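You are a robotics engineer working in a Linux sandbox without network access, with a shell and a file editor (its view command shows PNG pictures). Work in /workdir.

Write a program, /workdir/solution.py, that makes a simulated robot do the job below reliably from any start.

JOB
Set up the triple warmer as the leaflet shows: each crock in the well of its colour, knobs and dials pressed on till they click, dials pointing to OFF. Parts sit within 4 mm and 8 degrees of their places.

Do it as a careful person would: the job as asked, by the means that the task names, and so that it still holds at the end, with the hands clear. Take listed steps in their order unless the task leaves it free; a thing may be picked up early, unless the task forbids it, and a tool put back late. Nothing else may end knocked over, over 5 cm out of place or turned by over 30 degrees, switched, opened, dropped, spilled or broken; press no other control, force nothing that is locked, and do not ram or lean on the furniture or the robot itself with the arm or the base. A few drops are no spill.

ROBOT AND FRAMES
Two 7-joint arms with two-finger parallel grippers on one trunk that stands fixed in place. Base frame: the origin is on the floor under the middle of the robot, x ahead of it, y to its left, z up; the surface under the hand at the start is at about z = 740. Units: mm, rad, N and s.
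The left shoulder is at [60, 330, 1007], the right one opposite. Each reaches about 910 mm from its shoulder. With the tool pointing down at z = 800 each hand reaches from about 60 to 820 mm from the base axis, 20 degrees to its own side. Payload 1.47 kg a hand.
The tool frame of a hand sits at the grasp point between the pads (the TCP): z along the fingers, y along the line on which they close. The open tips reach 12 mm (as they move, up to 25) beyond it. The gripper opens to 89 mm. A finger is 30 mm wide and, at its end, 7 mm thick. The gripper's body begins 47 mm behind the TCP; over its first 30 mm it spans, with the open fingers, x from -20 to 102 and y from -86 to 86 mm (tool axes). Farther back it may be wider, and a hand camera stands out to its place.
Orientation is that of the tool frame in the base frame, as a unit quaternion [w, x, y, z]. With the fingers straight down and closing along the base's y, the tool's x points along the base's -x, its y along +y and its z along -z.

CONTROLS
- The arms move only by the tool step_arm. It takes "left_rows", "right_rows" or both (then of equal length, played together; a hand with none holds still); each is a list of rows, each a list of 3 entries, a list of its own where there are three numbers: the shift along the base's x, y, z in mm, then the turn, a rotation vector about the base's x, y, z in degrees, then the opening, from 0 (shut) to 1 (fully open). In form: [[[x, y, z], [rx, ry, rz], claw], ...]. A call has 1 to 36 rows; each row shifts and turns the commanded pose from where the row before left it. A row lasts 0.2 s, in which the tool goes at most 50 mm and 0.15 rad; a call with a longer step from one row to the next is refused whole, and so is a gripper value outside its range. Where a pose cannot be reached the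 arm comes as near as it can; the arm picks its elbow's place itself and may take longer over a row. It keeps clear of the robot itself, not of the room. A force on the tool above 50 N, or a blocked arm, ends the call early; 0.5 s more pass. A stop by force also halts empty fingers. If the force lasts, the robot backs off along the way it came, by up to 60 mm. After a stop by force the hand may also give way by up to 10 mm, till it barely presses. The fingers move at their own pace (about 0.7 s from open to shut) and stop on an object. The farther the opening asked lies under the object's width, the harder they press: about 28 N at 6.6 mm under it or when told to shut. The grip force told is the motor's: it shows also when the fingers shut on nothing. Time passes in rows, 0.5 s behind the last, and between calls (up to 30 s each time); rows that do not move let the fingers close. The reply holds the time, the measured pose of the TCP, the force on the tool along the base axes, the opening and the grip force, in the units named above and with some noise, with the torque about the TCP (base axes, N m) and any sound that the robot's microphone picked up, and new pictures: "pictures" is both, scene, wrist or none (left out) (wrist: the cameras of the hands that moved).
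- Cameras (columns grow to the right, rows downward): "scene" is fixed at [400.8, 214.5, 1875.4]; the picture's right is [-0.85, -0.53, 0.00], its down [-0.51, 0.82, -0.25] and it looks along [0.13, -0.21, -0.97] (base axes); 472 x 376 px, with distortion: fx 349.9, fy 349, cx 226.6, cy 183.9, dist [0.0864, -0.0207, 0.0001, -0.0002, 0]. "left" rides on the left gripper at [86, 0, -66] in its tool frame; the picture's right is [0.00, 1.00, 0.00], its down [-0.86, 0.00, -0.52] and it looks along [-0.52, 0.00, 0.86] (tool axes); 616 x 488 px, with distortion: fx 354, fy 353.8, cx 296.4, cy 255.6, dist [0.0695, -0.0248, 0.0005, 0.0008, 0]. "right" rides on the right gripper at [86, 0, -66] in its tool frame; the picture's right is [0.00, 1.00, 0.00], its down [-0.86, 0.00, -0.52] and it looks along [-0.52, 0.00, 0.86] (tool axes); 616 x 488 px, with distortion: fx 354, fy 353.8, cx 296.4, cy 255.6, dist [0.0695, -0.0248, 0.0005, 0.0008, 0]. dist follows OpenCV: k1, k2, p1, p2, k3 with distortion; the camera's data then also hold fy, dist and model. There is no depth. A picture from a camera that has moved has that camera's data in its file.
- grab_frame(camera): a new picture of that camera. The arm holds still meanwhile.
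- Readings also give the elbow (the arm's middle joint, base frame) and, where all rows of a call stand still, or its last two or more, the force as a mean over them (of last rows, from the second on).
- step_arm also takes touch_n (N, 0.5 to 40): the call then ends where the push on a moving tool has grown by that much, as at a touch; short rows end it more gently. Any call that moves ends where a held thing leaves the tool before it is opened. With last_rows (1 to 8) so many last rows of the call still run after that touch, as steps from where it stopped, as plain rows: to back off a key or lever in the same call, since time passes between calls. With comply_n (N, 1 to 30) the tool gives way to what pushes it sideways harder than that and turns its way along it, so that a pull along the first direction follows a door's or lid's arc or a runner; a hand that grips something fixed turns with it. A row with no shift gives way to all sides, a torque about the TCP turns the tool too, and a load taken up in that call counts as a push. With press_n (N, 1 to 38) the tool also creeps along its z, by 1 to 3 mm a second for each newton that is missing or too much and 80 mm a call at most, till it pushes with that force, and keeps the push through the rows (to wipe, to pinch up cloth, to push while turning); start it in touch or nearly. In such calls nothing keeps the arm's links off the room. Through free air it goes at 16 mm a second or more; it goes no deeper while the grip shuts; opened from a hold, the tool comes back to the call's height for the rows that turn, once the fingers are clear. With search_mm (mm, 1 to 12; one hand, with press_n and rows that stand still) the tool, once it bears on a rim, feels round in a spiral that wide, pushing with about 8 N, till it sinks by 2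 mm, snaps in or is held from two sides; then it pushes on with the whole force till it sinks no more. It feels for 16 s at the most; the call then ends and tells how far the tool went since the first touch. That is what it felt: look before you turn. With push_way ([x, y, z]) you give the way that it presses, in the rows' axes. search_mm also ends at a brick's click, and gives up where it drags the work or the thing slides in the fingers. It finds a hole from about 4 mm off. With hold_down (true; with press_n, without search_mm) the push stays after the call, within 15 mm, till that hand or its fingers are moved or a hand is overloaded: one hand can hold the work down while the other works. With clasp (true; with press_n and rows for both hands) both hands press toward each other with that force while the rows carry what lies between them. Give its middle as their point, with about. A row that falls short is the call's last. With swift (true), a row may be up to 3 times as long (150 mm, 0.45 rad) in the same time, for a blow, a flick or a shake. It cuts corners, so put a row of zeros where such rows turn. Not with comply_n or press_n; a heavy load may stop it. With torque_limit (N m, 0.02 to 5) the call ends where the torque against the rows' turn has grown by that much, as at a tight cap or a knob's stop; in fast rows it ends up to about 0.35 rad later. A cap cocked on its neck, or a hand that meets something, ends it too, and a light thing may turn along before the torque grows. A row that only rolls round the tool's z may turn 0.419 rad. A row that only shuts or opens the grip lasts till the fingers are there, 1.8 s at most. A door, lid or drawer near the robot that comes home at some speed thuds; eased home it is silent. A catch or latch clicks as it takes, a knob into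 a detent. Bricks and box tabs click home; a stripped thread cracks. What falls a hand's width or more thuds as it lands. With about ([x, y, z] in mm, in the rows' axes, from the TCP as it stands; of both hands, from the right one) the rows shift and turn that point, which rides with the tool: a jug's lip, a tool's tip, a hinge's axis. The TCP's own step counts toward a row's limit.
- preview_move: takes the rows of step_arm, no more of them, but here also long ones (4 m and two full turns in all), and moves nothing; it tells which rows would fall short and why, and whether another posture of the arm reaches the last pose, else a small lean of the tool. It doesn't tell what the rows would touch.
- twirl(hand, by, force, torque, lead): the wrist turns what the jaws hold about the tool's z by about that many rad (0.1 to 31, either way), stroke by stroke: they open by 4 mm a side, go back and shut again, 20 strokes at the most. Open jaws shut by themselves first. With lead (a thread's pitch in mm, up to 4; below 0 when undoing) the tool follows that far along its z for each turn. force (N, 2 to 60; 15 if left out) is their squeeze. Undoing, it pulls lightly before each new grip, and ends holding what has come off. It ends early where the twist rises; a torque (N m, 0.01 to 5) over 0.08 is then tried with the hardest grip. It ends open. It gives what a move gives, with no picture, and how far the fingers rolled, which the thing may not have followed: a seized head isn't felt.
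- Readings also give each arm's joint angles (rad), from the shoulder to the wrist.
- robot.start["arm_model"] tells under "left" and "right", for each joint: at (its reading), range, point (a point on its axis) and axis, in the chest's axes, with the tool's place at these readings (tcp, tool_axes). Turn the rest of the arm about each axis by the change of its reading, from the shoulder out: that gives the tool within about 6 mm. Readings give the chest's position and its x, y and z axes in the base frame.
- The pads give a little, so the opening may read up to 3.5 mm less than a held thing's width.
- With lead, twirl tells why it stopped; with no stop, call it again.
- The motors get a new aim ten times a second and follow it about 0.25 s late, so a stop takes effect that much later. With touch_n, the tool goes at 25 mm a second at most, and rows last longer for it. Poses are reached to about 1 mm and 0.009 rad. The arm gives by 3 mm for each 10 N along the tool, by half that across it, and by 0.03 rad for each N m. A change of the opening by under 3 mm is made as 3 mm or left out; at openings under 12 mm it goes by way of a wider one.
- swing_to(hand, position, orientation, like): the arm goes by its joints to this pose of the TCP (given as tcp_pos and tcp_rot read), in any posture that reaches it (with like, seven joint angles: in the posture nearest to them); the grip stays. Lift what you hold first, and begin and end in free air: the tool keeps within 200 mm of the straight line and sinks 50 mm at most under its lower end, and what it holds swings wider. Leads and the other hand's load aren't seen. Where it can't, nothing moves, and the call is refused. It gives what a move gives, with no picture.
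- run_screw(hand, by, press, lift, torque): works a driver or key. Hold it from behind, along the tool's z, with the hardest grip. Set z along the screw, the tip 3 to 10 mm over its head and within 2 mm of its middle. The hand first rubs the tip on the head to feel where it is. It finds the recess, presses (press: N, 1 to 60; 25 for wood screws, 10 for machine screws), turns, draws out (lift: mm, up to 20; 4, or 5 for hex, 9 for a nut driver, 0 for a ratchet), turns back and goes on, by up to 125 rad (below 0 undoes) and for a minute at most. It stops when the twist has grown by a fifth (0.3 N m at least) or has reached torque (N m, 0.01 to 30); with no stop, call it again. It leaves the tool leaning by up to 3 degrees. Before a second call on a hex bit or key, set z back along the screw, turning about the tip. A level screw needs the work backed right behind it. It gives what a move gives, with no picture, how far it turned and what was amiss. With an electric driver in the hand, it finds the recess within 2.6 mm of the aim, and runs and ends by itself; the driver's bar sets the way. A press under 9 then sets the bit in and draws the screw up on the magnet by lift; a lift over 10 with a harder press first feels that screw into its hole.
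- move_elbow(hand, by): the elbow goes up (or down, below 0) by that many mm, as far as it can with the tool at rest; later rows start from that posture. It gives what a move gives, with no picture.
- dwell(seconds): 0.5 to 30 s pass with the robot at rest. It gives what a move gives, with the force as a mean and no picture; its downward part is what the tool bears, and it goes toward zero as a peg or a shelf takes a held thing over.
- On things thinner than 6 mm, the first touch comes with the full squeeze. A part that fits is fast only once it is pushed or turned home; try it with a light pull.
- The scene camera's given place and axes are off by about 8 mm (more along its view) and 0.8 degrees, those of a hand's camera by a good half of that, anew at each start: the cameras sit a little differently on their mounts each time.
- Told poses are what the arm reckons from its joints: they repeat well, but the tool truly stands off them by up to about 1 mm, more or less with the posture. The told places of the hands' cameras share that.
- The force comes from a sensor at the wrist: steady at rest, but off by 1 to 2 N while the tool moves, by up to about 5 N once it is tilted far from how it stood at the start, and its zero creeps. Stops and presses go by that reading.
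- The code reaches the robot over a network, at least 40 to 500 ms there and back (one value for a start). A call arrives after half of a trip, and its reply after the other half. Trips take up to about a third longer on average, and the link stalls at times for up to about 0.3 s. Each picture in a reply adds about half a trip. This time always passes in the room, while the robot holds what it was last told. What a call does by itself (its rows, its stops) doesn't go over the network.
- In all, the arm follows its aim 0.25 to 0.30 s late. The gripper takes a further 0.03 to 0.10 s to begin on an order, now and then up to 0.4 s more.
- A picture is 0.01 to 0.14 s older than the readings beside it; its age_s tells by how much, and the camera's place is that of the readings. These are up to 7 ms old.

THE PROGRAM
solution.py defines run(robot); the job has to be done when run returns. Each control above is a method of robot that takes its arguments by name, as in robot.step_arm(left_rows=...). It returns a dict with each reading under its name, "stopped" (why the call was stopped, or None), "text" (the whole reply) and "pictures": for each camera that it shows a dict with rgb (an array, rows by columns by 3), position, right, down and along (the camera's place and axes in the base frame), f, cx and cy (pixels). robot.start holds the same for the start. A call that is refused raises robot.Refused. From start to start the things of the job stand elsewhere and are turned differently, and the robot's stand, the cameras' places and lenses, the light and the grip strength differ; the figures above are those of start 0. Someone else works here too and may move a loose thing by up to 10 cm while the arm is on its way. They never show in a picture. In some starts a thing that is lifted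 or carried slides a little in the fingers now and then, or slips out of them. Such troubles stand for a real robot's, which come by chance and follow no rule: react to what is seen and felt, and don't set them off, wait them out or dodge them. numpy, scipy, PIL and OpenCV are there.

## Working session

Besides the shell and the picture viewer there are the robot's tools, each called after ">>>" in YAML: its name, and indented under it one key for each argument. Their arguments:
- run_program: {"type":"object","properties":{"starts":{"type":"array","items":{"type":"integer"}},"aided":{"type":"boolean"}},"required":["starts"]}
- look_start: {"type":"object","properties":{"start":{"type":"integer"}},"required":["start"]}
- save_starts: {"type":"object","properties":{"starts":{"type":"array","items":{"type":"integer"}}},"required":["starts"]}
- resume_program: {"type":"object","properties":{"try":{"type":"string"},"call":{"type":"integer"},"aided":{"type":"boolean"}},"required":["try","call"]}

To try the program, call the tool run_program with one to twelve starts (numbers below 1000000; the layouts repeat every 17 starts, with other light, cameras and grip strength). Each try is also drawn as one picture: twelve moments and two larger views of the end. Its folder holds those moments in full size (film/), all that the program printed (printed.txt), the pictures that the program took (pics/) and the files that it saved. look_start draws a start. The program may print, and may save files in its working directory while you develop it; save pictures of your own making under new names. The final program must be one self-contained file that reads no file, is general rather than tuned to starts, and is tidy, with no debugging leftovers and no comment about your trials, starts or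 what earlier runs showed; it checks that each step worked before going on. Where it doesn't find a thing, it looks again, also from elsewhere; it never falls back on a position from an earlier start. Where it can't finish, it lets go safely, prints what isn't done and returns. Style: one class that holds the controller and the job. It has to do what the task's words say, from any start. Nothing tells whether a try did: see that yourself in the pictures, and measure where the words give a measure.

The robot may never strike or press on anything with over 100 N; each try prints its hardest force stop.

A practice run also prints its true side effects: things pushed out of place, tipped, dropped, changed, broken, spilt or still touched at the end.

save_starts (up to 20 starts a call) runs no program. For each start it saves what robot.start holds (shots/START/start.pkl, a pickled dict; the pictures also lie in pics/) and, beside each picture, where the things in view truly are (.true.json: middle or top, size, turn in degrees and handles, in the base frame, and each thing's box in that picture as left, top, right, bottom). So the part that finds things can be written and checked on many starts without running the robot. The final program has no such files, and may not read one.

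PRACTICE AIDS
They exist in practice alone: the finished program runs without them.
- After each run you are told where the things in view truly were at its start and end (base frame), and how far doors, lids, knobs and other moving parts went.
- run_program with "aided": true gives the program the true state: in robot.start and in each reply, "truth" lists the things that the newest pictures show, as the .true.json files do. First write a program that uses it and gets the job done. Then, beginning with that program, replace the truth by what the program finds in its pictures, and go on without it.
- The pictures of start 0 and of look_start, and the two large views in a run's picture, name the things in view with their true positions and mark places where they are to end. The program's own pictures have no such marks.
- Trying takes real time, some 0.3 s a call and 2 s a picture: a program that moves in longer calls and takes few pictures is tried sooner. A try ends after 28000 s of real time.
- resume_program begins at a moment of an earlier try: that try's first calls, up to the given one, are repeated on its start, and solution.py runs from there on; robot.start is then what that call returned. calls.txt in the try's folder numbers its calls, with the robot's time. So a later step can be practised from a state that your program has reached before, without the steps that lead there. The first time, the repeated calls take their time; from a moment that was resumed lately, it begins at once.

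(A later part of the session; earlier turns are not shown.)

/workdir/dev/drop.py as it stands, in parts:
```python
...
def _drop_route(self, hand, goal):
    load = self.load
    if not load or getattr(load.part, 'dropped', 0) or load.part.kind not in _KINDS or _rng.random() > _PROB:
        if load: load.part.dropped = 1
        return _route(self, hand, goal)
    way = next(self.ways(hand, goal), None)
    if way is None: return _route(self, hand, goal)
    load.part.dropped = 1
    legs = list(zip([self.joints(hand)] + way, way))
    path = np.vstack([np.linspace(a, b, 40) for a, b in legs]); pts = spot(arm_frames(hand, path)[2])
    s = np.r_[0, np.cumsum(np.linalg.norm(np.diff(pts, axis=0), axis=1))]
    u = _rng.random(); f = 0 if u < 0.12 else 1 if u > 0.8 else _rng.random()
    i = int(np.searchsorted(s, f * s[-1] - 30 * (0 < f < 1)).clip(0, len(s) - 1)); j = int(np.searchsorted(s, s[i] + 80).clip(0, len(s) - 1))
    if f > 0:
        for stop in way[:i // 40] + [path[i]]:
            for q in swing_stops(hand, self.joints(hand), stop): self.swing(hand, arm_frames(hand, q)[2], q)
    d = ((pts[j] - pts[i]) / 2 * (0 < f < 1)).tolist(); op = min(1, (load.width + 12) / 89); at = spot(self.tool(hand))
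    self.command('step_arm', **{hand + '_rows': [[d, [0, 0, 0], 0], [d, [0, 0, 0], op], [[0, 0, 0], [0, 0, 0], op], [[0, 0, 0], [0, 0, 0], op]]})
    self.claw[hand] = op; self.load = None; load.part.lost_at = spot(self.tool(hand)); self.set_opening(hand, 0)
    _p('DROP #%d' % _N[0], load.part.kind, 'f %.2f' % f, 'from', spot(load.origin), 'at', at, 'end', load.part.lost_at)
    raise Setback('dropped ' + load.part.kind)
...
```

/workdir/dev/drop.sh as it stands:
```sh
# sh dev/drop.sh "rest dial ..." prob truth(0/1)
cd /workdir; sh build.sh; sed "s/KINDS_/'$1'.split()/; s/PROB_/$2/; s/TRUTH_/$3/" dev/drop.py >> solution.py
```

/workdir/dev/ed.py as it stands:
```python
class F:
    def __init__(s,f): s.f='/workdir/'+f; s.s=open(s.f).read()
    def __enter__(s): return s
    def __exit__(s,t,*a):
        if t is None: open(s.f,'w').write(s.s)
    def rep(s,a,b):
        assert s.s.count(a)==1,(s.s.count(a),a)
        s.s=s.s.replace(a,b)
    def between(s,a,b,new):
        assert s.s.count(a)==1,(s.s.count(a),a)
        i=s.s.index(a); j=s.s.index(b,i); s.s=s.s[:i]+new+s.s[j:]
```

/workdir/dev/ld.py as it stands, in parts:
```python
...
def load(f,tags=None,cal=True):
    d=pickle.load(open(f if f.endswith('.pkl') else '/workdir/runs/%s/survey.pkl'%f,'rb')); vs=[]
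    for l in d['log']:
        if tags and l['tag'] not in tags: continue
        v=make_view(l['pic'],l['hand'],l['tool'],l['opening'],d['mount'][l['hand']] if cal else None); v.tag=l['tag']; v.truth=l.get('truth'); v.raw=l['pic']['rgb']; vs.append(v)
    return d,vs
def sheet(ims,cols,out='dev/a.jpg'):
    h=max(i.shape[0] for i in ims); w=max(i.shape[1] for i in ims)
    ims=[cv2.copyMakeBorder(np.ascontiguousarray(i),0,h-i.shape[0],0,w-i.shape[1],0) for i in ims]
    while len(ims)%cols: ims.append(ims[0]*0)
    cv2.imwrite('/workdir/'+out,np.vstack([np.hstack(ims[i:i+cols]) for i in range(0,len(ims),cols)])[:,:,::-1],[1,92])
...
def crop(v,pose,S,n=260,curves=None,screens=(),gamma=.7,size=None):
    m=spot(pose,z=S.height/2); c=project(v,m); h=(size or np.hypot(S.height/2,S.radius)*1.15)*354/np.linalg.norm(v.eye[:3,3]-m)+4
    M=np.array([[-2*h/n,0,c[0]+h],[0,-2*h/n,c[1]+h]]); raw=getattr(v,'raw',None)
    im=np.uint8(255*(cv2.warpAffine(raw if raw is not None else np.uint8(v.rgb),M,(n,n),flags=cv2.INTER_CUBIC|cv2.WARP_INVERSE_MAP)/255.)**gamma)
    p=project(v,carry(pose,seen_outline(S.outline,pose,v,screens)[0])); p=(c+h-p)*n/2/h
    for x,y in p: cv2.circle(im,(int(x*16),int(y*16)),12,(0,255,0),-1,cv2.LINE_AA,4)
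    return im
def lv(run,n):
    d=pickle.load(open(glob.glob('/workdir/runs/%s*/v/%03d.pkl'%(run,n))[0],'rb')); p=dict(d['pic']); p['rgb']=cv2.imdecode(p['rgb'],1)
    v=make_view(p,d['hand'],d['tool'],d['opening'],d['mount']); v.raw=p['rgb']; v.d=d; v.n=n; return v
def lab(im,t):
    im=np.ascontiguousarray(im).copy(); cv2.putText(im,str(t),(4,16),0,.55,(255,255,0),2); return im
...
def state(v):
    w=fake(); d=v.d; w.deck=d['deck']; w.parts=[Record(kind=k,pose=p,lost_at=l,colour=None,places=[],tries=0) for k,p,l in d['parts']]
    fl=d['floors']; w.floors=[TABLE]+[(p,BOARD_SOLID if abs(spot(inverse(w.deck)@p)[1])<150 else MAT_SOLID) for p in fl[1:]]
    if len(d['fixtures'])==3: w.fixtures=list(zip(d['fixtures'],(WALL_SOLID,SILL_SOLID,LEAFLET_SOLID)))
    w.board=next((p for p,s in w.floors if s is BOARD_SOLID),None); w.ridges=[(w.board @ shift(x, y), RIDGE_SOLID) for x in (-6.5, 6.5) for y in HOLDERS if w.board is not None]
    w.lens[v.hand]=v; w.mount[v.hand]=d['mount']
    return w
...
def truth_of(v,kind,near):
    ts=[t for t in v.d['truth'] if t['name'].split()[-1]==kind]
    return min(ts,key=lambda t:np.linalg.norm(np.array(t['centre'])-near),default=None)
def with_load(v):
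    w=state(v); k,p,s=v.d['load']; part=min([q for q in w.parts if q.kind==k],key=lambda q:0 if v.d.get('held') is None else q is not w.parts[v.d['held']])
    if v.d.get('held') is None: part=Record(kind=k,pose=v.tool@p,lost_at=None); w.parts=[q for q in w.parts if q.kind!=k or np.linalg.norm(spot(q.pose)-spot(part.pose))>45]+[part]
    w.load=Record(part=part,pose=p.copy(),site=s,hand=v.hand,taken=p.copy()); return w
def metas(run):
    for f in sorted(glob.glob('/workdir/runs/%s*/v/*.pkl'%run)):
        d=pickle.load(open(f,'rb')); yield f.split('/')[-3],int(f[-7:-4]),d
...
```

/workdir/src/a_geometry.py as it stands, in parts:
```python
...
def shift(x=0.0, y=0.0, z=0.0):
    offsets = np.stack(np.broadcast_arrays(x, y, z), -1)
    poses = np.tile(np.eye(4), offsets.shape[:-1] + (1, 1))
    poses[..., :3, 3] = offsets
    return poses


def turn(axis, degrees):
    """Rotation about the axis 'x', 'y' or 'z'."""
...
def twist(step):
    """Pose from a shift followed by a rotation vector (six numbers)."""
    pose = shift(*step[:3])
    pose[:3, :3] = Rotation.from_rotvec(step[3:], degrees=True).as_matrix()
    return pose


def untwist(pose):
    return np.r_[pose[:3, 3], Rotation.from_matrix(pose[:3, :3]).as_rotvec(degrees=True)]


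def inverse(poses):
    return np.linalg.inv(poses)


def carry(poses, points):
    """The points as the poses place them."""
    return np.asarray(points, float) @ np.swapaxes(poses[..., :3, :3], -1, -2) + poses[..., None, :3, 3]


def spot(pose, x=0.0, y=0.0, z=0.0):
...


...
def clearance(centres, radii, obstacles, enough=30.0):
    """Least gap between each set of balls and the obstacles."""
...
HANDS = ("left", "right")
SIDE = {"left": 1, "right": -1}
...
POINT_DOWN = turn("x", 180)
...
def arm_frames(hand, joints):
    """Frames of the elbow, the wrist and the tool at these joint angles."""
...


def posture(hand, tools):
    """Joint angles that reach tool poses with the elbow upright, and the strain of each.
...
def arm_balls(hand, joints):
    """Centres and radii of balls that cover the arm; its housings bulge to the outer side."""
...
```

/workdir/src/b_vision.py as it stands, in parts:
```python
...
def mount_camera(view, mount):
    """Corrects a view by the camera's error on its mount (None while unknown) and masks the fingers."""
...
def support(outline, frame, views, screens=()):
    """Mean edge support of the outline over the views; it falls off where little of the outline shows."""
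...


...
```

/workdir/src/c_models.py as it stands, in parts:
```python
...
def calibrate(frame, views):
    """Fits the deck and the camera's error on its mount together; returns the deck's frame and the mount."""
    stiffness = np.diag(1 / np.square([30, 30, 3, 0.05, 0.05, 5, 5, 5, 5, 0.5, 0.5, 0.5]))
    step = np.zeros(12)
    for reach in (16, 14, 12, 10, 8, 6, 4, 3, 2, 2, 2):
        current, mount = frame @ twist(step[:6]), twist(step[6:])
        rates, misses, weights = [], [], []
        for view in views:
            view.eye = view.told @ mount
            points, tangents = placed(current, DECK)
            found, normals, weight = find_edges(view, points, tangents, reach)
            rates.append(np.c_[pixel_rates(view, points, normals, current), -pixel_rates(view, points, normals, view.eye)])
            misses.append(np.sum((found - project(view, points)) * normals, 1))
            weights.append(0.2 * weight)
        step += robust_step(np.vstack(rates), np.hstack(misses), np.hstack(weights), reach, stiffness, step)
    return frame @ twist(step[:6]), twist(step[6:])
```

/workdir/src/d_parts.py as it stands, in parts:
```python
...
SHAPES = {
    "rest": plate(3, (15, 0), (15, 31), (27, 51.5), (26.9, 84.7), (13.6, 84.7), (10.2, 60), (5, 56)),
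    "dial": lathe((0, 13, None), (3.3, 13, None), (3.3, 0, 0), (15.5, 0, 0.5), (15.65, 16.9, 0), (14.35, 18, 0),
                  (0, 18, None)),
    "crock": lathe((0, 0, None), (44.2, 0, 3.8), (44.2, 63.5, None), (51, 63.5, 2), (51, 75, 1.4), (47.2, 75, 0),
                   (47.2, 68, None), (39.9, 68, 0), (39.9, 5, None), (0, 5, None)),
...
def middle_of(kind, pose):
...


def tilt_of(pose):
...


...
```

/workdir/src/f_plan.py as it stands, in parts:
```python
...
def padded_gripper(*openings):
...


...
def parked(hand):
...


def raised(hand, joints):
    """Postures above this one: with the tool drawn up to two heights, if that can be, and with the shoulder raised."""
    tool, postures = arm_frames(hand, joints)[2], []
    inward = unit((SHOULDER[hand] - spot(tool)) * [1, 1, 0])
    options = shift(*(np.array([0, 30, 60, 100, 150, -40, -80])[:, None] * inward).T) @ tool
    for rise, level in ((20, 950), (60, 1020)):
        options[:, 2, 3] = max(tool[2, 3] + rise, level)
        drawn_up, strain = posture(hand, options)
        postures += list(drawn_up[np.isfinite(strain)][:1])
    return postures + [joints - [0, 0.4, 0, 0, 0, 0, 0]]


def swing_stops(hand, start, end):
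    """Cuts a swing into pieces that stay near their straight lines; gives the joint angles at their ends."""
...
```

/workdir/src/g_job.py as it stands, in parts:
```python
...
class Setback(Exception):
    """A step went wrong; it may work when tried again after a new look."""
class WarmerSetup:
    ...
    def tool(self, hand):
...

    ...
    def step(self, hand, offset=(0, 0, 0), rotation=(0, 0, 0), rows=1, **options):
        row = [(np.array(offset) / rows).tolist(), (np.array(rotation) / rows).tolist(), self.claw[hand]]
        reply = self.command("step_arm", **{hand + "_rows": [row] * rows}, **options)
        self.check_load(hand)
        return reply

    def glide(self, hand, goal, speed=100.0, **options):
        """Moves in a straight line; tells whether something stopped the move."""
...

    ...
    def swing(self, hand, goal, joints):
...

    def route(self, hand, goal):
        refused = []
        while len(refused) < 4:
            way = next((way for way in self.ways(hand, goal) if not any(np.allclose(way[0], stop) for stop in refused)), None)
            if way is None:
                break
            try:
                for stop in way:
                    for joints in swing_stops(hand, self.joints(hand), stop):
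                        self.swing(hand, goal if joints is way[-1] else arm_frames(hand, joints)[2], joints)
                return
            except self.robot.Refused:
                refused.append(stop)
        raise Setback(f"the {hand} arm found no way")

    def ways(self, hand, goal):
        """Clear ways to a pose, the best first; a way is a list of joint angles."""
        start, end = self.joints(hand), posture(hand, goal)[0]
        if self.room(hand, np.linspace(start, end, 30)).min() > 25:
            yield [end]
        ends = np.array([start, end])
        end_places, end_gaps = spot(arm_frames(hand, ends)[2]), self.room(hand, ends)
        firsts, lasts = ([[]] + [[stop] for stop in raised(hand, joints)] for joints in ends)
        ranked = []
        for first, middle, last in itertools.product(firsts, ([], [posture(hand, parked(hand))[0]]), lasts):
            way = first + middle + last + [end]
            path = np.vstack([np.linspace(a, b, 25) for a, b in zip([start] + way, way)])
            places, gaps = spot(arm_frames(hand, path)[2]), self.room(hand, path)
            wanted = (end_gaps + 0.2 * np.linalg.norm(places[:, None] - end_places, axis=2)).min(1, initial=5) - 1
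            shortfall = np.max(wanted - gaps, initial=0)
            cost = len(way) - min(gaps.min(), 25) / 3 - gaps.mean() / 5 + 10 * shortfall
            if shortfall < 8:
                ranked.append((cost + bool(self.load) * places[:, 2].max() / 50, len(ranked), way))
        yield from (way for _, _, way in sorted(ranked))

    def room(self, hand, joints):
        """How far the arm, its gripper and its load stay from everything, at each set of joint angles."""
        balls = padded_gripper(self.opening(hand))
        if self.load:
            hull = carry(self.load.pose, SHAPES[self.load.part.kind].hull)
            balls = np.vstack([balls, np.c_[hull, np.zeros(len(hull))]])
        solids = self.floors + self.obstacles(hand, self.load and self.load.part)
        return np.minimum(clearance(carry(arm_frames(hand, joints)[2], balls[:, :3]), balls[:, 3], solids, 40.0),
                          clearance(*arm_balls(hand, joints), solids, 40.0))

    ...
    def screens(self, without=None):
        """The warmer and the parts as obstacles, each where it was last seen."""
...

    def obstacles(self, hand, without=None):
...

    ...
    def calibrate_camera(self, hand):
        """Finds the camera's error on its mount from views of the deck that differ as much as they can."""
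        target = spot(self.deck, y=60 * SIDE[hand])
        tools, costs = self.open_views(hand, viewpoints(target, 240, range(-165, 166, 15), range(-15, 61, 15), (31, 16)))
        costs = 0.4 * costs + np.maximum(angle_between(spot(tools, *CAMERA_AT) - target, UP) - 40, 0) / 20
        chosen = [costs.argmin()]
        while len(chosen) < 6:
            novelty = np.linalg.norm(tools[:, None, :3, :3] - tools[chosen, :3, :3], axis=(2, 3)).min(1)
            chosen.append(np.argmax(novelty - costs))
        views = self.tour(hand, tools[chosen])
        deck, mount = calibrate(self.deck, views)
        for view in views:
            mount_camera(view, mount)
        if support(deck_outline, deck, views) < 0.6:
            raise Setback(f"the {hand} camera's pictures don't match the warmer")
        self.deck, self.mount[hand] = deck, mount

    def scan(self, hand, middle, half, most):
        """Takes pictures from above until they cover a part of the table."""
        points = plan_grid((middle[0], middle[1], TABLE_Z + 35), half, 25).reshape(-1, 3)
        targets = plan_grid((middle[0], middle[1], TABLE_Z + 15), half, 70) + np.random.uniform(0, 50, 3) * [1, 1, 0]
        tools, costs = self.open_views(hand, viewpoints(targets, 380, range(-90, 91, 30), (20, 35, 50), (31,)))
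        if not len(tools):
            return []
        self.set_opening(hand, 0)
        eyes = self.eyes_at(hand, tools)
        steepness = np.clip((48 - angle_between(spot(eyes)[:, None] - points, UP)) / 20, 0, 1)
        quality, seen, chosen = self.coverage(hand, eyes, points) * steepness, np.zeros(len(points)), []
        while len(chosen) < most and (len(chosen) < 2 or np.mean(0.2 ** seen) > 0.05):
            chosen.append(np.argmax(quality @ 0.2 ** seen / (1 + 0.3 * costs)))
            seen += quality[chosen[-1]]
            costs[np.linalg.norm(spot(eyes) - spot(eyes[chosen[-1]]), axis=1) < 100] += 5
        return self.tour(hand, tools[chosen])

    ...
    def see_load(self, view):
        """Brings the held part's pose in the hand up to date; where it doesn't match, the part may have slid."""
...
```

View /workdir/dev/a.jpg

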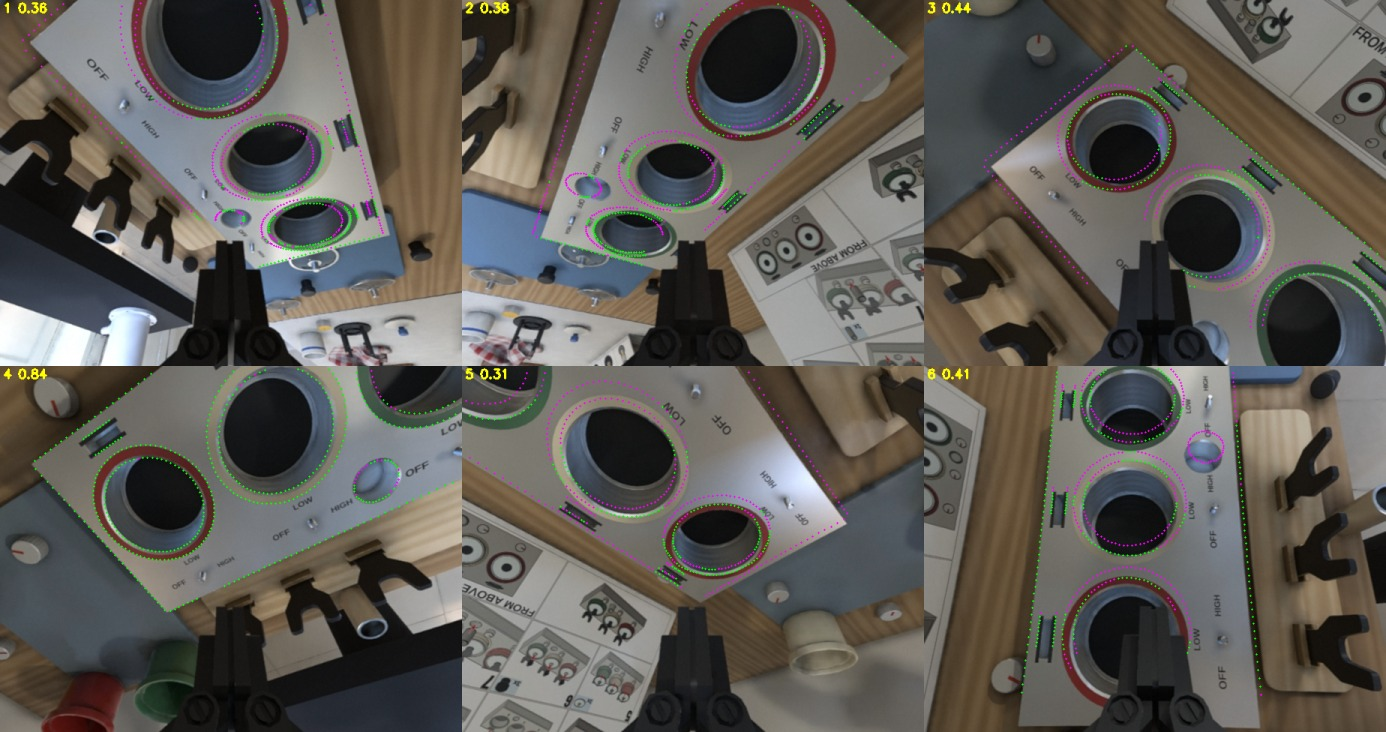

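```bash
cd /workdir; cat > /tmp/e.py <<'E'
exec(open('/workdir/dev/ed.py').read())
with F('src/c_models.py') as f:
    f.rep('''returns the deck's frame and the mount."""''','''returns both, and their support."""''')
    f.rep('''    return frame @ twist(step[:6]), twist(step[6:])
''','''    frame, mount = frame @ twist(step[:6]), twist(step[6:])
    for view in views:
        mount_camera(view, mount)
    return Record(deck=frame, mount=mount, support=support(deck_outline, frame, views))
''')
with F('src/g_job.py') as f:
    f.between('        deck, mount = calibrate(self.deck, views)','    def scan(self','''        best = max((calibrate(self.deck @ shift(x, y), views) for x in (0, -9, 9) for y in (0, -9, 9)),
                   key=lambda result: result.support)
        if best.support < 0.6:
            raise Setback(f"the {hand} camera's pictures don't match the warmer")
        self.deck, self.mount[hand] = best.deck, best.mount

''')
E
python /tmp/e.py; cat > dev/q30.py <<'E'
exec(open('dev/ld.py').read())
for run in sorted(glob.glob('runs/019*')+glob.glob('runs/021*')):
    run=run[5:]; ms=[(n,d) for _,n,d in metas(run) if n<22 and d['mount'] is None and d['deck'] is not None]
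    for h in HANDS:
        ns=[n for n,d in ms if d['hand']==h][:6]
        if len(ns)<6: continue
        vs=[lv(run,n) for n in ns]; d0=vs[0].d['deck']; t=time.time()
        rs=[calibrate(d0@shift(x,y),vs) for x in (0,-9,9) for y in (0,-9,9)]; b=max(rs,key=lambda r:r.support)
        print(run,h,' '.join('%d'%(100*r.support) for r in rs),spot(inverse(d0)@b.deck).round(1),'%.1f'%b.deck[2,3],untwist(b.mount).round(1),'%.1fs'%(time.time()-t))
E
OMP_NUM_THREADS=1 python dev/q30.py | cut -c1-150
```

```text
019_start17 left 84 84 47 40 36 25 84 84 47 [ 4.3 -6.   0.6] 808.6 [ 4.1 -0.2 -3.6  0.1  0.1 -0.3] 1.8s
019_start19 left 87 43 87 31 20 32 87 77 87 [8.9 3.2 0.2] 808.2 [-0.7 -5.1 -3.5  0.4 -0.3 -0.2] 1.7s
019_start19 right 85 85 85 85 38 48 85 50 85 [ 0.3  0.8 -0.7] 807.5 [ 1.4  3.2  5.9  0.1  0.2 -0.1] 1.7s
019_start20 left 80 81 81 81 81 81 81 81 41 [-1.6 -3.3 -0.4] 807.6 [ 1.3 -2.  -8.5 -0.1 -0.2  0.7] 1.6s
019_start21 left 87 87 87 49 40 41 87 50 87 [1.9 2.9 1. ] 809.0 [-4.8 -3.   3.6 -0.1  0.3  0.3] 1.7s
019_start21 right 86 86 86 46 41 44 86 86 86 [ 0.  -0.1 -1.6] 807.4 [ 0.8  4.7  1.5 -0.2  0.1 -0.6] 1.7s
019_start29 left 82 82 82 40 37 39 82 82 82 [ 1.1  1.7 -0.1] 807.9 [-0.2 -1.9  5.7  0.2 -0.2  0.2] 1.6s
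019_start29 right 81 81 81 81 39 45 81 31 43 [-0.3 -0.3 -1. ] 806.9 [ 3.7 -5.1  7.1  0.1 -0.2  0.1] 1.6s
019_start30 left 85 85 85 53 43 52 85 51 85 [-0.2  1.1  0. ] 808.3 [3.4 0.7 4.6 0.4 0.3 0.1] 1.6s
019_start30 right 82 42 82 49 28 49 82 36 82 [0.7 7.6 0.2] 808.2 [-4.6 -2.4  0.3 -0.3 -0.1 -0.3] 1.7s
019_start31 left 81 81 43 47 41 42 81 81 32 [-1.9 -3.6  0.5] 808.5 [ 4.8  2.7  3.8  0.3 -0.1  0.2] 1.6s
019_start31 right 86 51 86 47 51 54 86 43 53 [ 0.4 -0.1 -0.8] 807.7 [ 4.7 -1.8  2.5 -0.1  0.3  0.2] 1.7s
019_start32 left 88 88 88 36 31 37 88 88 88 [4.4 1.1 0.4] 808.4 [ 0.9 -5.6 -3.6 -0.3 -0.2 -0. ] 1.7s
019_start32 right 85 85 85 52 39 41 85 85 85 [-0.   0.  -1.9] 806.6 [ 0.1 -0.4  2.6 -0.6 -0.2 -0.8] 1.6s
021_start34 left 85 85 47 34 36 31 85 85 47 [ 2.6 -6.4  0.4] 808.4 [ 0.7 -1.6 -8.9 -0.1 -0.1  0.1] 1.8s
021_start34 right 84 84 84 84 84 47 84 84 42 [ 0.4 -1.5 -1.1] 807.3 [-2.7 -4.1 -9.7 -0.3  0.2 -0.2] 1.7s
021_start36 left 86 86 86 43 39 44 86 85 86 [ 3.2  1.5 -1.9] 806.1 [-1.4 -2.4  2.9  0.2  0.1 -0.1] 1.7s
021_start36 right 84 84 46 52 52 45 51 45 41 [-0.7  0.4  1.4] 807.4 [-0.9 -4.7 -9.8  0.3 -0.7 -0.3] 1.6s
021_start37 left 83 83 83 83 83 43 83 43 50 [-2.   0.2 -0.1] 807.9 [ 2.4  2.7 -0.7 -0.2 -0.2 -0.2] 1.6s
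021_start37 right 84 84 84 84 37 51 84 84 84 [0.9 1.3 0.1] 808.0 [  2.7   0.9 -11.1  -0.2   0.   -0.1] 1.6s
021_start39 left 86 86 86 86 39 44 86 53 86 [0.2 2.2 0.6] 808.6 [-1.7  1.8  2.6  0.2  0.  -0.2] 1.6s
021_start39 right 85 54 85 38 34 35 85 39 85 [ 2.3  0.3 -0.9] 807.8 [ 1.  -0.7 -0.3 -0.4  0.5  0. ] 1.7s
021_start40 left 85 85 85 34 30 31 85 54 85 [2.4 0.8 0.4] 808.4 [ 1.2 -2.  -5.4 -0.1 -0.3 -0.2] 1.6s
021_start40 right 84 84 84 84 40 47 65 46 42 [ 1.  -0.1  0.2] 808.6 [-0.8 -3.5 -3.5  0.3  0.1 -0.1] 1.8s
021_start44 left 85 85 85 85 85 42 85 52 39 [-2.5 -2.7  0.3] 808.3 [ 3.2  1.1  4.9 -0.1  0.2  0. ] 1.7s
021_start44 right 85 85 85 85 32 31 85 39 85 [ 0.2 -0.5 -0.8] 807.6 [ 0.4 -0.7 -1.6 -0.1 -0.  -0.2] 1.8s
021_start45 left 44 30 57 30 23 25 86 50 86 [10.2  2.9 -0.3] 807.7 [-3.  -6.1 -6.2  0.4 -0.2 -0.3] 1.8s
021_start48 left 84 84 80 49 32 27 84 84 84 [ 5.  -6.  -0.6] 807.4 [ 4.1 -4.6 -3.8 -0.3  0.1 -0.1] 1.7s
021_start48 right 85 85 85 85 85 42 46 46 45 [-0.7  1.3  0.2] 807.6 [-3.6 -0.9 -4.7  0.2  0.1 -0.3] 1.8s
```

```bash
cd /workdir; grep -h REFUSED runs/021_start40/log.txt | sort | uniq -c | cut -c1-260; grep -A8 "#554 plan_relay" runs/021_start40/log.txt | cut -c1-230 | grep -v REFUSED; grep "#654 plan_relay" runs/021_start40/log.txt | cut -c1-230; grep -B3 "no way" runs/021_start37/log.txt | cut -c1-230
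```

```text
     16    REFUSED swing_to it found no way there; nothing moved
1043 #554 plan_relay cup<415.1 -178.4 757.1 t91.0 h47> -> move(right c5.2 lean-50 w34 sp14 pick<384.3 -221.6 772.8 t139.0 h54> put<517.8 -417.2 802.7 t130.0 h-60>)  cpu8.9
1058 #558 confirm cup<415.9 -179.8 757.1 t91.0 h47> view148 ->   cpu0.0
1066 #562 pick_up cup<415.9 -179.8 757.1 t91.0 h47> move(right c5.2 lean-50 w34 sp14 pick<384.3 -221.6 772.8 t139.0 h54> put<517.8 -417.2 802.7 t130.0 h-60>) ->   cpu0.1
!! set_down the right arm found no way
1073 #566 see_load view149 ->  held [ 30.2  -0.5 -46.1] lean -50.6 roll 0.5 spin 179.7 cpu0.0
1262 #654 plan_relay cup<416.2 -179.6 757.3 t91.3 h-30> -> move(right c5.6 lean-60 w34 sp14 pick<388.2 -224.3 776.5 t145.6 h43> put<509.6 -420.7 806.8 t128.0 h-90>)  cpu9.2
478 #286 check_seated cream crock -> True  cpu0.1
484 #291 locate crock<311.9 147.6 750.0 t0.0 h-1> -> True  cpu0.5
484 #291 plan_seating crock<311.9 147.6 750.0 t0.0 h-1> red crock -> move(right c0.2 lean0 w16 sp14 pick<349.2 125.2 830.3 t180.0 h59> put<544.6 -20.4 842.6 t180.0 h45>)  cpu0.2
!! pick_up the left arm found no way
```

```bash
cd /workdir; cat > dev/q31.py <<'E'
exec(open('dev/ld.py').read())
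def show(w,hand,j0,goal):
    w.readings[hand+'_joint angles']=j0; end=posture(hand,goal)[0]; print('start',j0,'end',end,posture(hand,goal)[1])
    for name,stops in (('first',raised(hand,j0)),('last',raised(hand,end))):
        for s in stops: print(name,s,spot(arm_frames(hand,s)[2]).round(),w.room(hand,np.linspace(j0 if name=='first' else end,s,8)).round(),w.room(hand,np.linspace(s,end if name=='first' else j0,12)).round())
    for way in list(w.ways(hand,goal))[:5]: print('way',[spot(arm_frames(hand,j)[2]).round() for j in way],[len(swing_stops(hand,a,b)) for a,b in zip([j0]+way,way)])
n=max(n for _,n,d in metas('021_start37') if d['call']<=291); v=lv('021_start37',n); w=state(v); w.readings['left_opening']=0
print(v.hand,spot(v.tool),tilt_of(v.tool)); j0=posture('left',v.tool)[0]; show(w,'left',j0,parked('left'))
path=np.linspace(j0,posture('left',parked('left'))[0],12); b=padded_gripper(0)
for i,o in enumerate(w.obstacles('left')):
    g=clearance(carry(arm_frames('left',path)[2],b[:,:3]),b[:,3],[o],40.); a=clearance(*arm_balls('left',path),[o],40.)
    if min(g.min(),a.min())<10: print(i,spot(o[0]),g.round(),a.round())
v=lv('021_start40',149); w=with_load(v); w.readings['right_opening']=33
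u=[lv('021_start40',n) for _,n,d in metas('021_start40') if 654<d['call']<668]
show(w,'right',posture('right',v.tool)[0],shift(517.8,-417.2,862.7)@turn('z',30)@shift(*-spot(u[-1].tool))@u[-1].tool); print([(x.n,spot(x.tool).round()) for x in u])
E
OMP_NUM_THREADS=1 python dev/q31.py | cut -c1-220
```

```text
left [289.2 109.  919.5] 165.11672494903192
start [ 0.92 -0.39  0.    2.56 -0.27  1.09 -1.03] end [-0.   -0.86 -0.    2.42  0.    1.41 -0.  ] 0.4994183255836896
first [ 0.93 -0.43  0.    2.5  -0.26  1.18 -1.06] [289. 109. 950.] [16. 15. 14. 12. 11. 10.  8.  7.] [  7.  -1.  -8. -13. -16. -15. -13.  -8.   0.  10.  23.  38.]
first [ 0.94 -0.47  0.    2.33 -0.24  1.39 -1.1 ] [ 289.  109. 1020.] [16. 13. 10.  8.  5.  2. -1. -3.] [ -3. -10. -16. -19. -20. -19. -16. -10.  -1.  10.  23.  38.]
first [ 0.92 -0.79  0.    2.56 -0.27  1.09 -1.03] [ 295.  102. 1049.] [ 16.   4.  -9. -22. -34. -46. -58. -69.] [-69. -66. -61. -55. -48. -39. -29. -18.  -5.   8.  23.  38.]
last [-0.   -0.85 -0.    2.35  0.    1.46  0.  ] [ 330.  330. 1110.] [38. 38. 38. 38. 38. 38. 38. 38.] [ 38.  24.  12.   2.  -5.  -9. -11. -10.  -7.  -1.   7.  16.]
last [-0.   -0.8  -0.    2.21  0.    1.56  0.  ] [ 330.  330. 1150.] [38. 38. 38. 38. 38. 38. 38. 38.] [38. 25. 13.  4. -2. -7. -9. -8. -5.  0.  8. 16.]
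last [-0.   -1.26 -0.    2.42  0.    1.41 -0.  ] [ 276.  330. 1189.] [38. 38. 38. 38. 38. 38. 38. 38.] [ 38.  17.  -1. -15. -26. -33. -35. -33. -27. -16.  -1.  16.]
25 [  0. 496.   0.] [40. 40. 40. 40. 40. 40. 40. 40. 40. 40. 40. 40.] [ 16.   7.  -2.  -8. -12. -12. -11.  -6.   1.  11.  23.  38.]
start [-0.36  0.12 -0.    2.83 -1.53 -0.69  0.3 ] end [-0.44  0.7  -0.    1.47  0.47  1.76  0.49] 0.0
first [ 0.16 -0.56  0.    2.79  0.98  0.6  -1.54] [ 422. -209.  950.] [26. 39. 40. 40. 40. 40. 40. 26.] [26. 40. 40. 40. 40. 40. 40. 40. 40. 40. 40. 40.]
first [ 0.04 -0.86  0.    2.78  0.74  0.88 -1.3 ] [ 384. -221. 1020.] [26. 39. 40. 40. 40. 40. 40. 40.] [40. 40. 40. 40. 40. 40. 40. 40. 40. 40. 40. 40.]
first [-0.36 -0.28 -0.    2.83 -1.53 -0.69  0.3 ] [ 428. -238.  949.] [26. 35. 36. 37. 39. 40. 40. 39.] [39. 40. 40. 40. 40. 40. 40. 40. 29. 25. 29. 40.]
last [-0.45  0.6  -0.    1.38  0.49  1.93  0.58] [ 518. -417.  950.] [40. 40. 40. 40. 40. 40. 40. 40.] [40. 40. 40. 31. 18. 14. 12. 11. -0.  4. 19. 26.]
last [-0.46  0.57 -0.    1.24  0.52  2.08  0.66] [ 518. -417. 1020.] [40. 40. 40. 40. 40. 40. 40. 40.] [40. 40. 40. 40. 40. 40. 40. 32. 16. 11. 21. 26.]
last [-0.44  0.3  -0.    1.47  0.47  1.76  0.49] [ 536. -426. 1050.] [40. 40. 40. 40. 40. 40. 40. 40.] [40. 40. 40. 40. 40. 40. 40. 40. 40. 30. 30. 26.]
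way [array([ 422., -209.,  950.]), array([ 518., -417.,  863.])] [2, 1]
way [array([ 428., -238.,  949.]), array([ 518., -417.,  950.]), array([ 518., -417.,  863.])] [1, 2, 1]
way [array([ 384., -221., 1020.]), array([ 518., -417.,  863.])] [2, 1]
way [array([ 428., -238.,  949.]), array([ 518., -417.,  863.])] [1, 3]
way [array([ 422., -209.,  950.]), array([ 518., -417.,  950.]), array([ 518., -417.,  863.])] [2, 1, 1]
[(168, array([ 400., -234.,  835.])), (169, array([ 510., -421.,  867.]))]
```

```bash
cd /workdir; cat > /tmp/e.py <<'E'
exec(open('/workdir/dev/ed.py').read())
with F('src/g_job.py') as f:
    f.between('    def route(self, hand, goal):','    def room(self','''    def route(self, hand, goal):
        """Swings to a pose; where that fails, it tries again from a little higher and by a detour."""
        middles = [[], [posture(hand, parked(hand))[0]]]
        for _ in range(6):
            way = self.best_way(hand, goal, middles)
            try:
                for stop in way:
                    for joints in swing_stops(hand, self.joints(hand), stop):
                        self.swing(hand, goal if joints is way[-1] else arm_frames(hand, joints)[2], joints)
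                if way:
                    return
            except self.robot.Refused:
                if self.tool(hand)[2, 3] < 980:
                    self.glide(hand, shift(z=35) @ self.tool(hand), 25, touch_n=5)
            middles = [[joints] for joints in detours(hand, 3)]
        raise Setback(f"the {hand} arm found no way")

    def best_way(self, hand, goal, middles):
        """The joint angles at the stops of a clear way to a pose through one of these middles; none if there is no way."""
        ends = start, end = np.array([self.joints(hand), posture(hand, goal)[0]])
        if not middles[0] and self.room(hand, np.linspace(start, end, 30)).min() > 25:
            return [end]
        end_places, end_gaps = spot(arm_frames(hand, ends)[2]), self.room(hand, ends)
        firsts, lasts = ([[]] + [[stop] for stop in raised(hand, joints)] for joints in ends)
        best, least_cost = [], np.inf
        for first, middle, last in itertools.product(firsts, middles, lasts):
            way = first + middle + last + [end]
            path = np.vstack([np.linspace(a, b, 25) for a, b in zip([start] + way, way)])
            places, gaps = spot(arm_frames(hand, path)[2]), self.room(hand, path)
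            wanted = (end_gaps + 0.2 * np.linalg.norm(places[:, None] - end_places, axis=2)).min(1, initial=5) - 1
            shortfall = np.max(wanted - gaps, initial=0)
            cost = len(way) - min(gaps.min(), 25) / 3 - gaps.mean() / 5 + bool(self.load) * places[:, 2].max() / 50
            if shortfall < 6 and cost + 10 * shortfall < least_cost:
                best, least_cost = way, cost + 10 * shortfall
        return best

''')
with F('src/f_plan.py') as f:
    f.rep('def raised(hand, joints):','''def detours(hand, count):
    """Postures picked at random in the free air over the table."""
    x, y, z, yaw = np.random.uniform((380, 50, 970, -45), (540, 380, 1040, 45), (10 * count, 4)).T
    joints, strain = posture(hand, shift(x, y * SIDE[hand], z) @ turn("z", yaw) @ turn("y", -10) @ POINT_DOWN)
    return joints[np.isfinite(strain)][:count]


def raised(hand, joints):''')
with F('dev/drop.py') as f:
    f.rep("way = next(self.ways(hand, goal), None)\n    if way is None:","way = self.best_way(hand, goal, [[], [posture(hand, parked(hand))[0]]])\n    if not way:")
E
python /tmp/e.py; sed -i 's/^    for way in list(w.ways.*/    for m in ([[],[posture(hand,parked(hand))[0]]],[[j] for j in detours(hand,3)],[[j] for j in detours(hand,3)]): print("way",[spot(arm_frames(hand,j)[2]).round() for j in w.best_way(hand,goal,m)])/' dev/q31.py; OMP_NUM_THREADS=1 python dev/q31.py | grep ^way; sed -n '/plan_seating rest/,/#13[0-9] /p' runs/021_start36/log.txt | head -48 | sed 's/stopped in row \([0-9]*\).*hand): the force on the tool ch[a-z ]*/stop\1/; s/step_arm //; s/{.touch_n.: \([0-9]\)}/T\1/' | cut -c1-170
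```

```text
way []
way [array([538., 235., 991.]), array([ 330.,  330., 1090.])]
way [array([ 523.,  373., 1035.]), array([ 330.,  330., 1090.])]
way [array([ 422., -209.,  950.]), array([ 518., -417.,  863.])]
way [array([ 391., -370., 1015.]), array([ 518., -417.,  863.])]
way [array([ 476., -287.,  977.]), array([ 518., -417.,  863.])]
176 #89 plan_seating rest<434.9 -102.2 747.9 t0.0 h-179> green rest -> move(right c0.2 lean0 w54 sp14 pick<434.9 -102.2 828.7 t180.0 h1> put<686.5 -178.0 868.2 t180.0 h-0
179 #92 confirm rest<434.3 -102.7 747.8 t0.1 h-180> view38 ->   cpu0.0
187 #96 pick_up rest<434.3 -102.7 747.8 t0.1 h-180> move(right c0.2 lean0 w54 sp14 pick<434.9 -102.2 828.7 t180.0 h1> put<686.5 -178.0 868.2 t180.0 h-0>) ->   cpu0.1
190 #98 see_load view39 ->  held [ -0.3  -0.9 -79.1] lean 1.1 roll 0.6 spin 179.9 cpu0.0
190 #98 track_deck view39 ->  <605.6 -57.7 807.4 t0.0 h-0> -0.06 cpu0.0
192 #100 see_load view40 ->  held [ -2.9  -0.  -82.8] lean 5.1 roll 0.1 spin 179.8 cpu0.2
192 #100 track_deck view40 ->  <605.4 -57.5 807.7 t0.0 h-0> -0.01 cpu0.0
   #103 T4 <682.4 -177.5 885.6 t174.7 h0> F [-0.3 -0.2  0.3] op 53.9 stop6
198 #106 see_load view41 ->  held [ -3.1   0.3 -83.1] lean 4.9 roll -0.1 spin 179.7 cpu0.0
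198 #106 track_deck view41 ->  <605.4 -57.5 807.7 t0.0 h0> 0.00 cpu0.0
200 #108 see_load view42 ->  held [ -3.2  -0.1 -83.7] lean 4.9 roll -0.0 spin 179.9 cpu0.0
200 #108 track_deck view42 ->  <605.6 -57.6 807.5 t0.0 h0> 0.00 cpu0.0
   #111 T4 <682.8 -177.2 885.4 t175.1 h0> F [-0.2 -0.4  0. ] op 53.9 stop7
   #114 T4 <683.9 -177.1 885.5 t174.8 h0> F [-0.2 -0.4  0.2] op 53.9 stop7
   #117 T4 <683.9 -176.5 885.6 t175.1 h0> F [-0.5 -0.7  0.3] op 53.9 stop7
   #120 T4 <683.2 -175.9 885.7 t175.0 h-0> F [-0.4 -0.4  0.4] op 53.9 stop7
   #123 T4 <681.6 -177.1 884.7 t175.2 h0> F [-0.5 -0.2  0.3] op 53.9 stop7
   #126 T4 <681.2 -178.6 884.7 t174.8 h-0> F [-0.7 -0.3  0.3] op 53.9 stop7
   #129 T4 <684.0 -178.9 885.5 t175.2 h0> F [-0.3 -0.3  0.2] op 53.9 stop7
227 #132 see_load view43 ->  held [ -3.6   0.  -83.4] lean 4.9 roll 0.0 spin 179.9 cpu0.0
276 #171 plan_seating rest<435.5 -101.9 750.7 t0.0 h-0> green rest -> move(right c0.2 lean0 w54 sp14 pick<435.5 -101.9 831.5 t180.0 h-0> put<686.5 -177.7 868.5 t180.0 h-0
280 #174 confirm rest<436.0 -102.3 750.7 t0.0 h-1> view48 ->   cpu0.0
287 #178 pick_up rest<436.0 -102.3 750.7 t0.0 h-1> move(right c0.2 lean0 w54 sp14 pick<435.5 -101.9 831.5 t180.0 h-0> put<686.5 -177.7 868.5 t180.0 h-0>) ->   cpu0.1
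290 #180 see_load view49 ->  held [ -1.5  -0.6 -82.2] lean 2.4 roll 0.4 spin 0.1 cpu0.0
290 #180 track_deck view49 ->  <605.4 -57.6 807.7 t0.0 h-0> -0.06 cpu0.0
292 #182 see_load view50 ->  held [ -2.1   0.1 -83.4] lean 2.1 roll 0.0 spin 0.3 cpu0.0
292 #182 track_deck view50 ->  <605.4 -57.4 807.7 t0.0 h-0> -0.01 cpu0.0
   #185 T4 <684.3 -177.6 869.3 t177.8 h-0> F [-0.5 -0.5  0.2] op 53.9 stop12
300 #188 track_deck view51 ->  <605.4 -57.6 807.7 t0.0 h-0> -0.00 cpu0.0
   sits_in [view51] True [-0.1 -0.  -0.2  0.3 -2.7 -0. ] 0.65
300 #188 check_seated green rest -> True  cpu0.1
307 #193 locate rest<435.3 -17.4 750.2 t0.0 h-1> -> True  cpu0.4
307 #193 plan_seating rest<435.3 -17.4 750.2 t0.0 h-1> cream rest -> move(right c0.3 lean10 w54 sp14 pick<433.8 -17.3 830.9 t170.0 h-1> put<684.8 -57.6 868.3 t170.0 h0>) 
311 #196 confirm rest<435.4 -18.3 750.2 t0.1 h-1> view54 ->   cpu0.0
318 #200 pick_up rest<435.4 -18.3 750.2 t0.1 h-1> move(right c0.3 lean10 w54 sp14 pick<433.8 -17.3 830.9 t170.0 h-1> put<684.8 -57.6 868.3 t170.0 h0>) ->   cpu0.1
320 #202 see_load view55 ->  held [-13.1   0.1 -79. ] lean 11.3 roll -0.1 spin -0.3 cpu0.0
320 #202 track_deck view55 ->  <605.3 -57.8 807.6 t0.0 h-0> -0.01 cpu0.0
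322 #204 see_load view56 ->  held [-13.7  -0.1 -80. ] lean 10.4 roll -0.1 spin -0.0 cpu0.0
322 #204 track_deck view56 ->  <605.2 -57.9 808.0 t0.0 h-0> -0.04 cpu0.0
   #207 T4 <684.9 -57.3 868.5 t169.6 h-0> F [-1.  -0.7  0.6] op 53.9 stop13
330 #210 track_deck view57 ->  <605.3 -57.7 807.6 t0.0 h-0> -0.01 cpu0.0
   sits_in [view57] True [-1.2 -0.1  0.2 -0.1  2.1 -0.1] 0.62
330 #210 check_seated cream rest -> True  cpu0.1
339 #215 locate rest<435.9 66.9 747.9 t0.0 h180> -> True  cpu0.4
339 #215 plan_seating rest<435.9 66.9 747.9 t0.0 h180> red rest -> move(left c0.4 lean10 w54 sp14 pick<434.4 66.9 828.5 t170.0 h-0> put<684.8 62.3 868.2 t170.0 h-0>)  cpu
342 #218 confirm rest<436.0 66.7 747.8 t0.1 h180> view60 ->   cpu0.0
350 #222 pick_up rest<436.0 66.7 747.8 t0.1 h180> move(left c0.4 lean10 w54 sp14 pick<434.4 66.9 828.5 t170.0 h-0> put<684.8 62.3 868.2 t170.0 h-0>) ->   cpu0.1
353 #225 see_load view61 ->  held [-12.8   0.5 -79.9] lean 11.0 roll -0.4 spin 179.9 cpu0.0
```

```bash
cd /workdir; cat > dev/q32.py <<'E'
exec(open('dev/ld.py').read())
run=sys.argv[1]; ims=[]
for n in map(int,sys.argv[2:]):
    v=lv(run,n); w=with_load(v); k=w.load.part.kind; p0=v.tool@w.load.pose; w.see_load(v); p1=v.tool@w.load.pose
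    t=truth_of(v,k,spot(p0)) if v.d['truth'] else None
    sc=w.screens(w.load.part)
    print(n,'before',middle_of(k,p0).round(1),'%.2f'%support(SHAPES[k].outline,p0,[v],sc),'after',middle_of(k,p1).round(1),'%.2f'%support(SHAPES[k].outline,p1,[v],sc),'t%.1f'%tilt_of(p1),t and (t['centre'],t['tilt']))
    ims+=[lab(crop(v,p,SHAPES[k],340,screens=sc,gamma=.55),n) for p in (p0,p1)]
sheet(ims,4)
E
python dev/q32.py 021_start36 39 40 41 50
```

```text
39 before [ 685.8 -177.6  897.2] 0.62 after [ 686.7 -178.   898.5] 0.69 t1.1 ([687.0, -178.0, 900.0], 0)
40 before [ 686.2 -177.9  860.6] 0.45 after [ 686.4 -177.4  856.1] 0.64 t4.4 ([686.0, -178.0, 862.0], 1)
41 before [ 685.5 -177.4  877.8] 0.51 after [ 685.3 -177.1  877.7] 0.52 t0.4 ([685.0, -177.0, 883.0], 5)
50 before [ 686.6 -178.3  861.3] 0.53 after [ 685.9 -177.8  860.2] 0.57 t0.8 ([687.0, -178.0, 862.0], 2)
```

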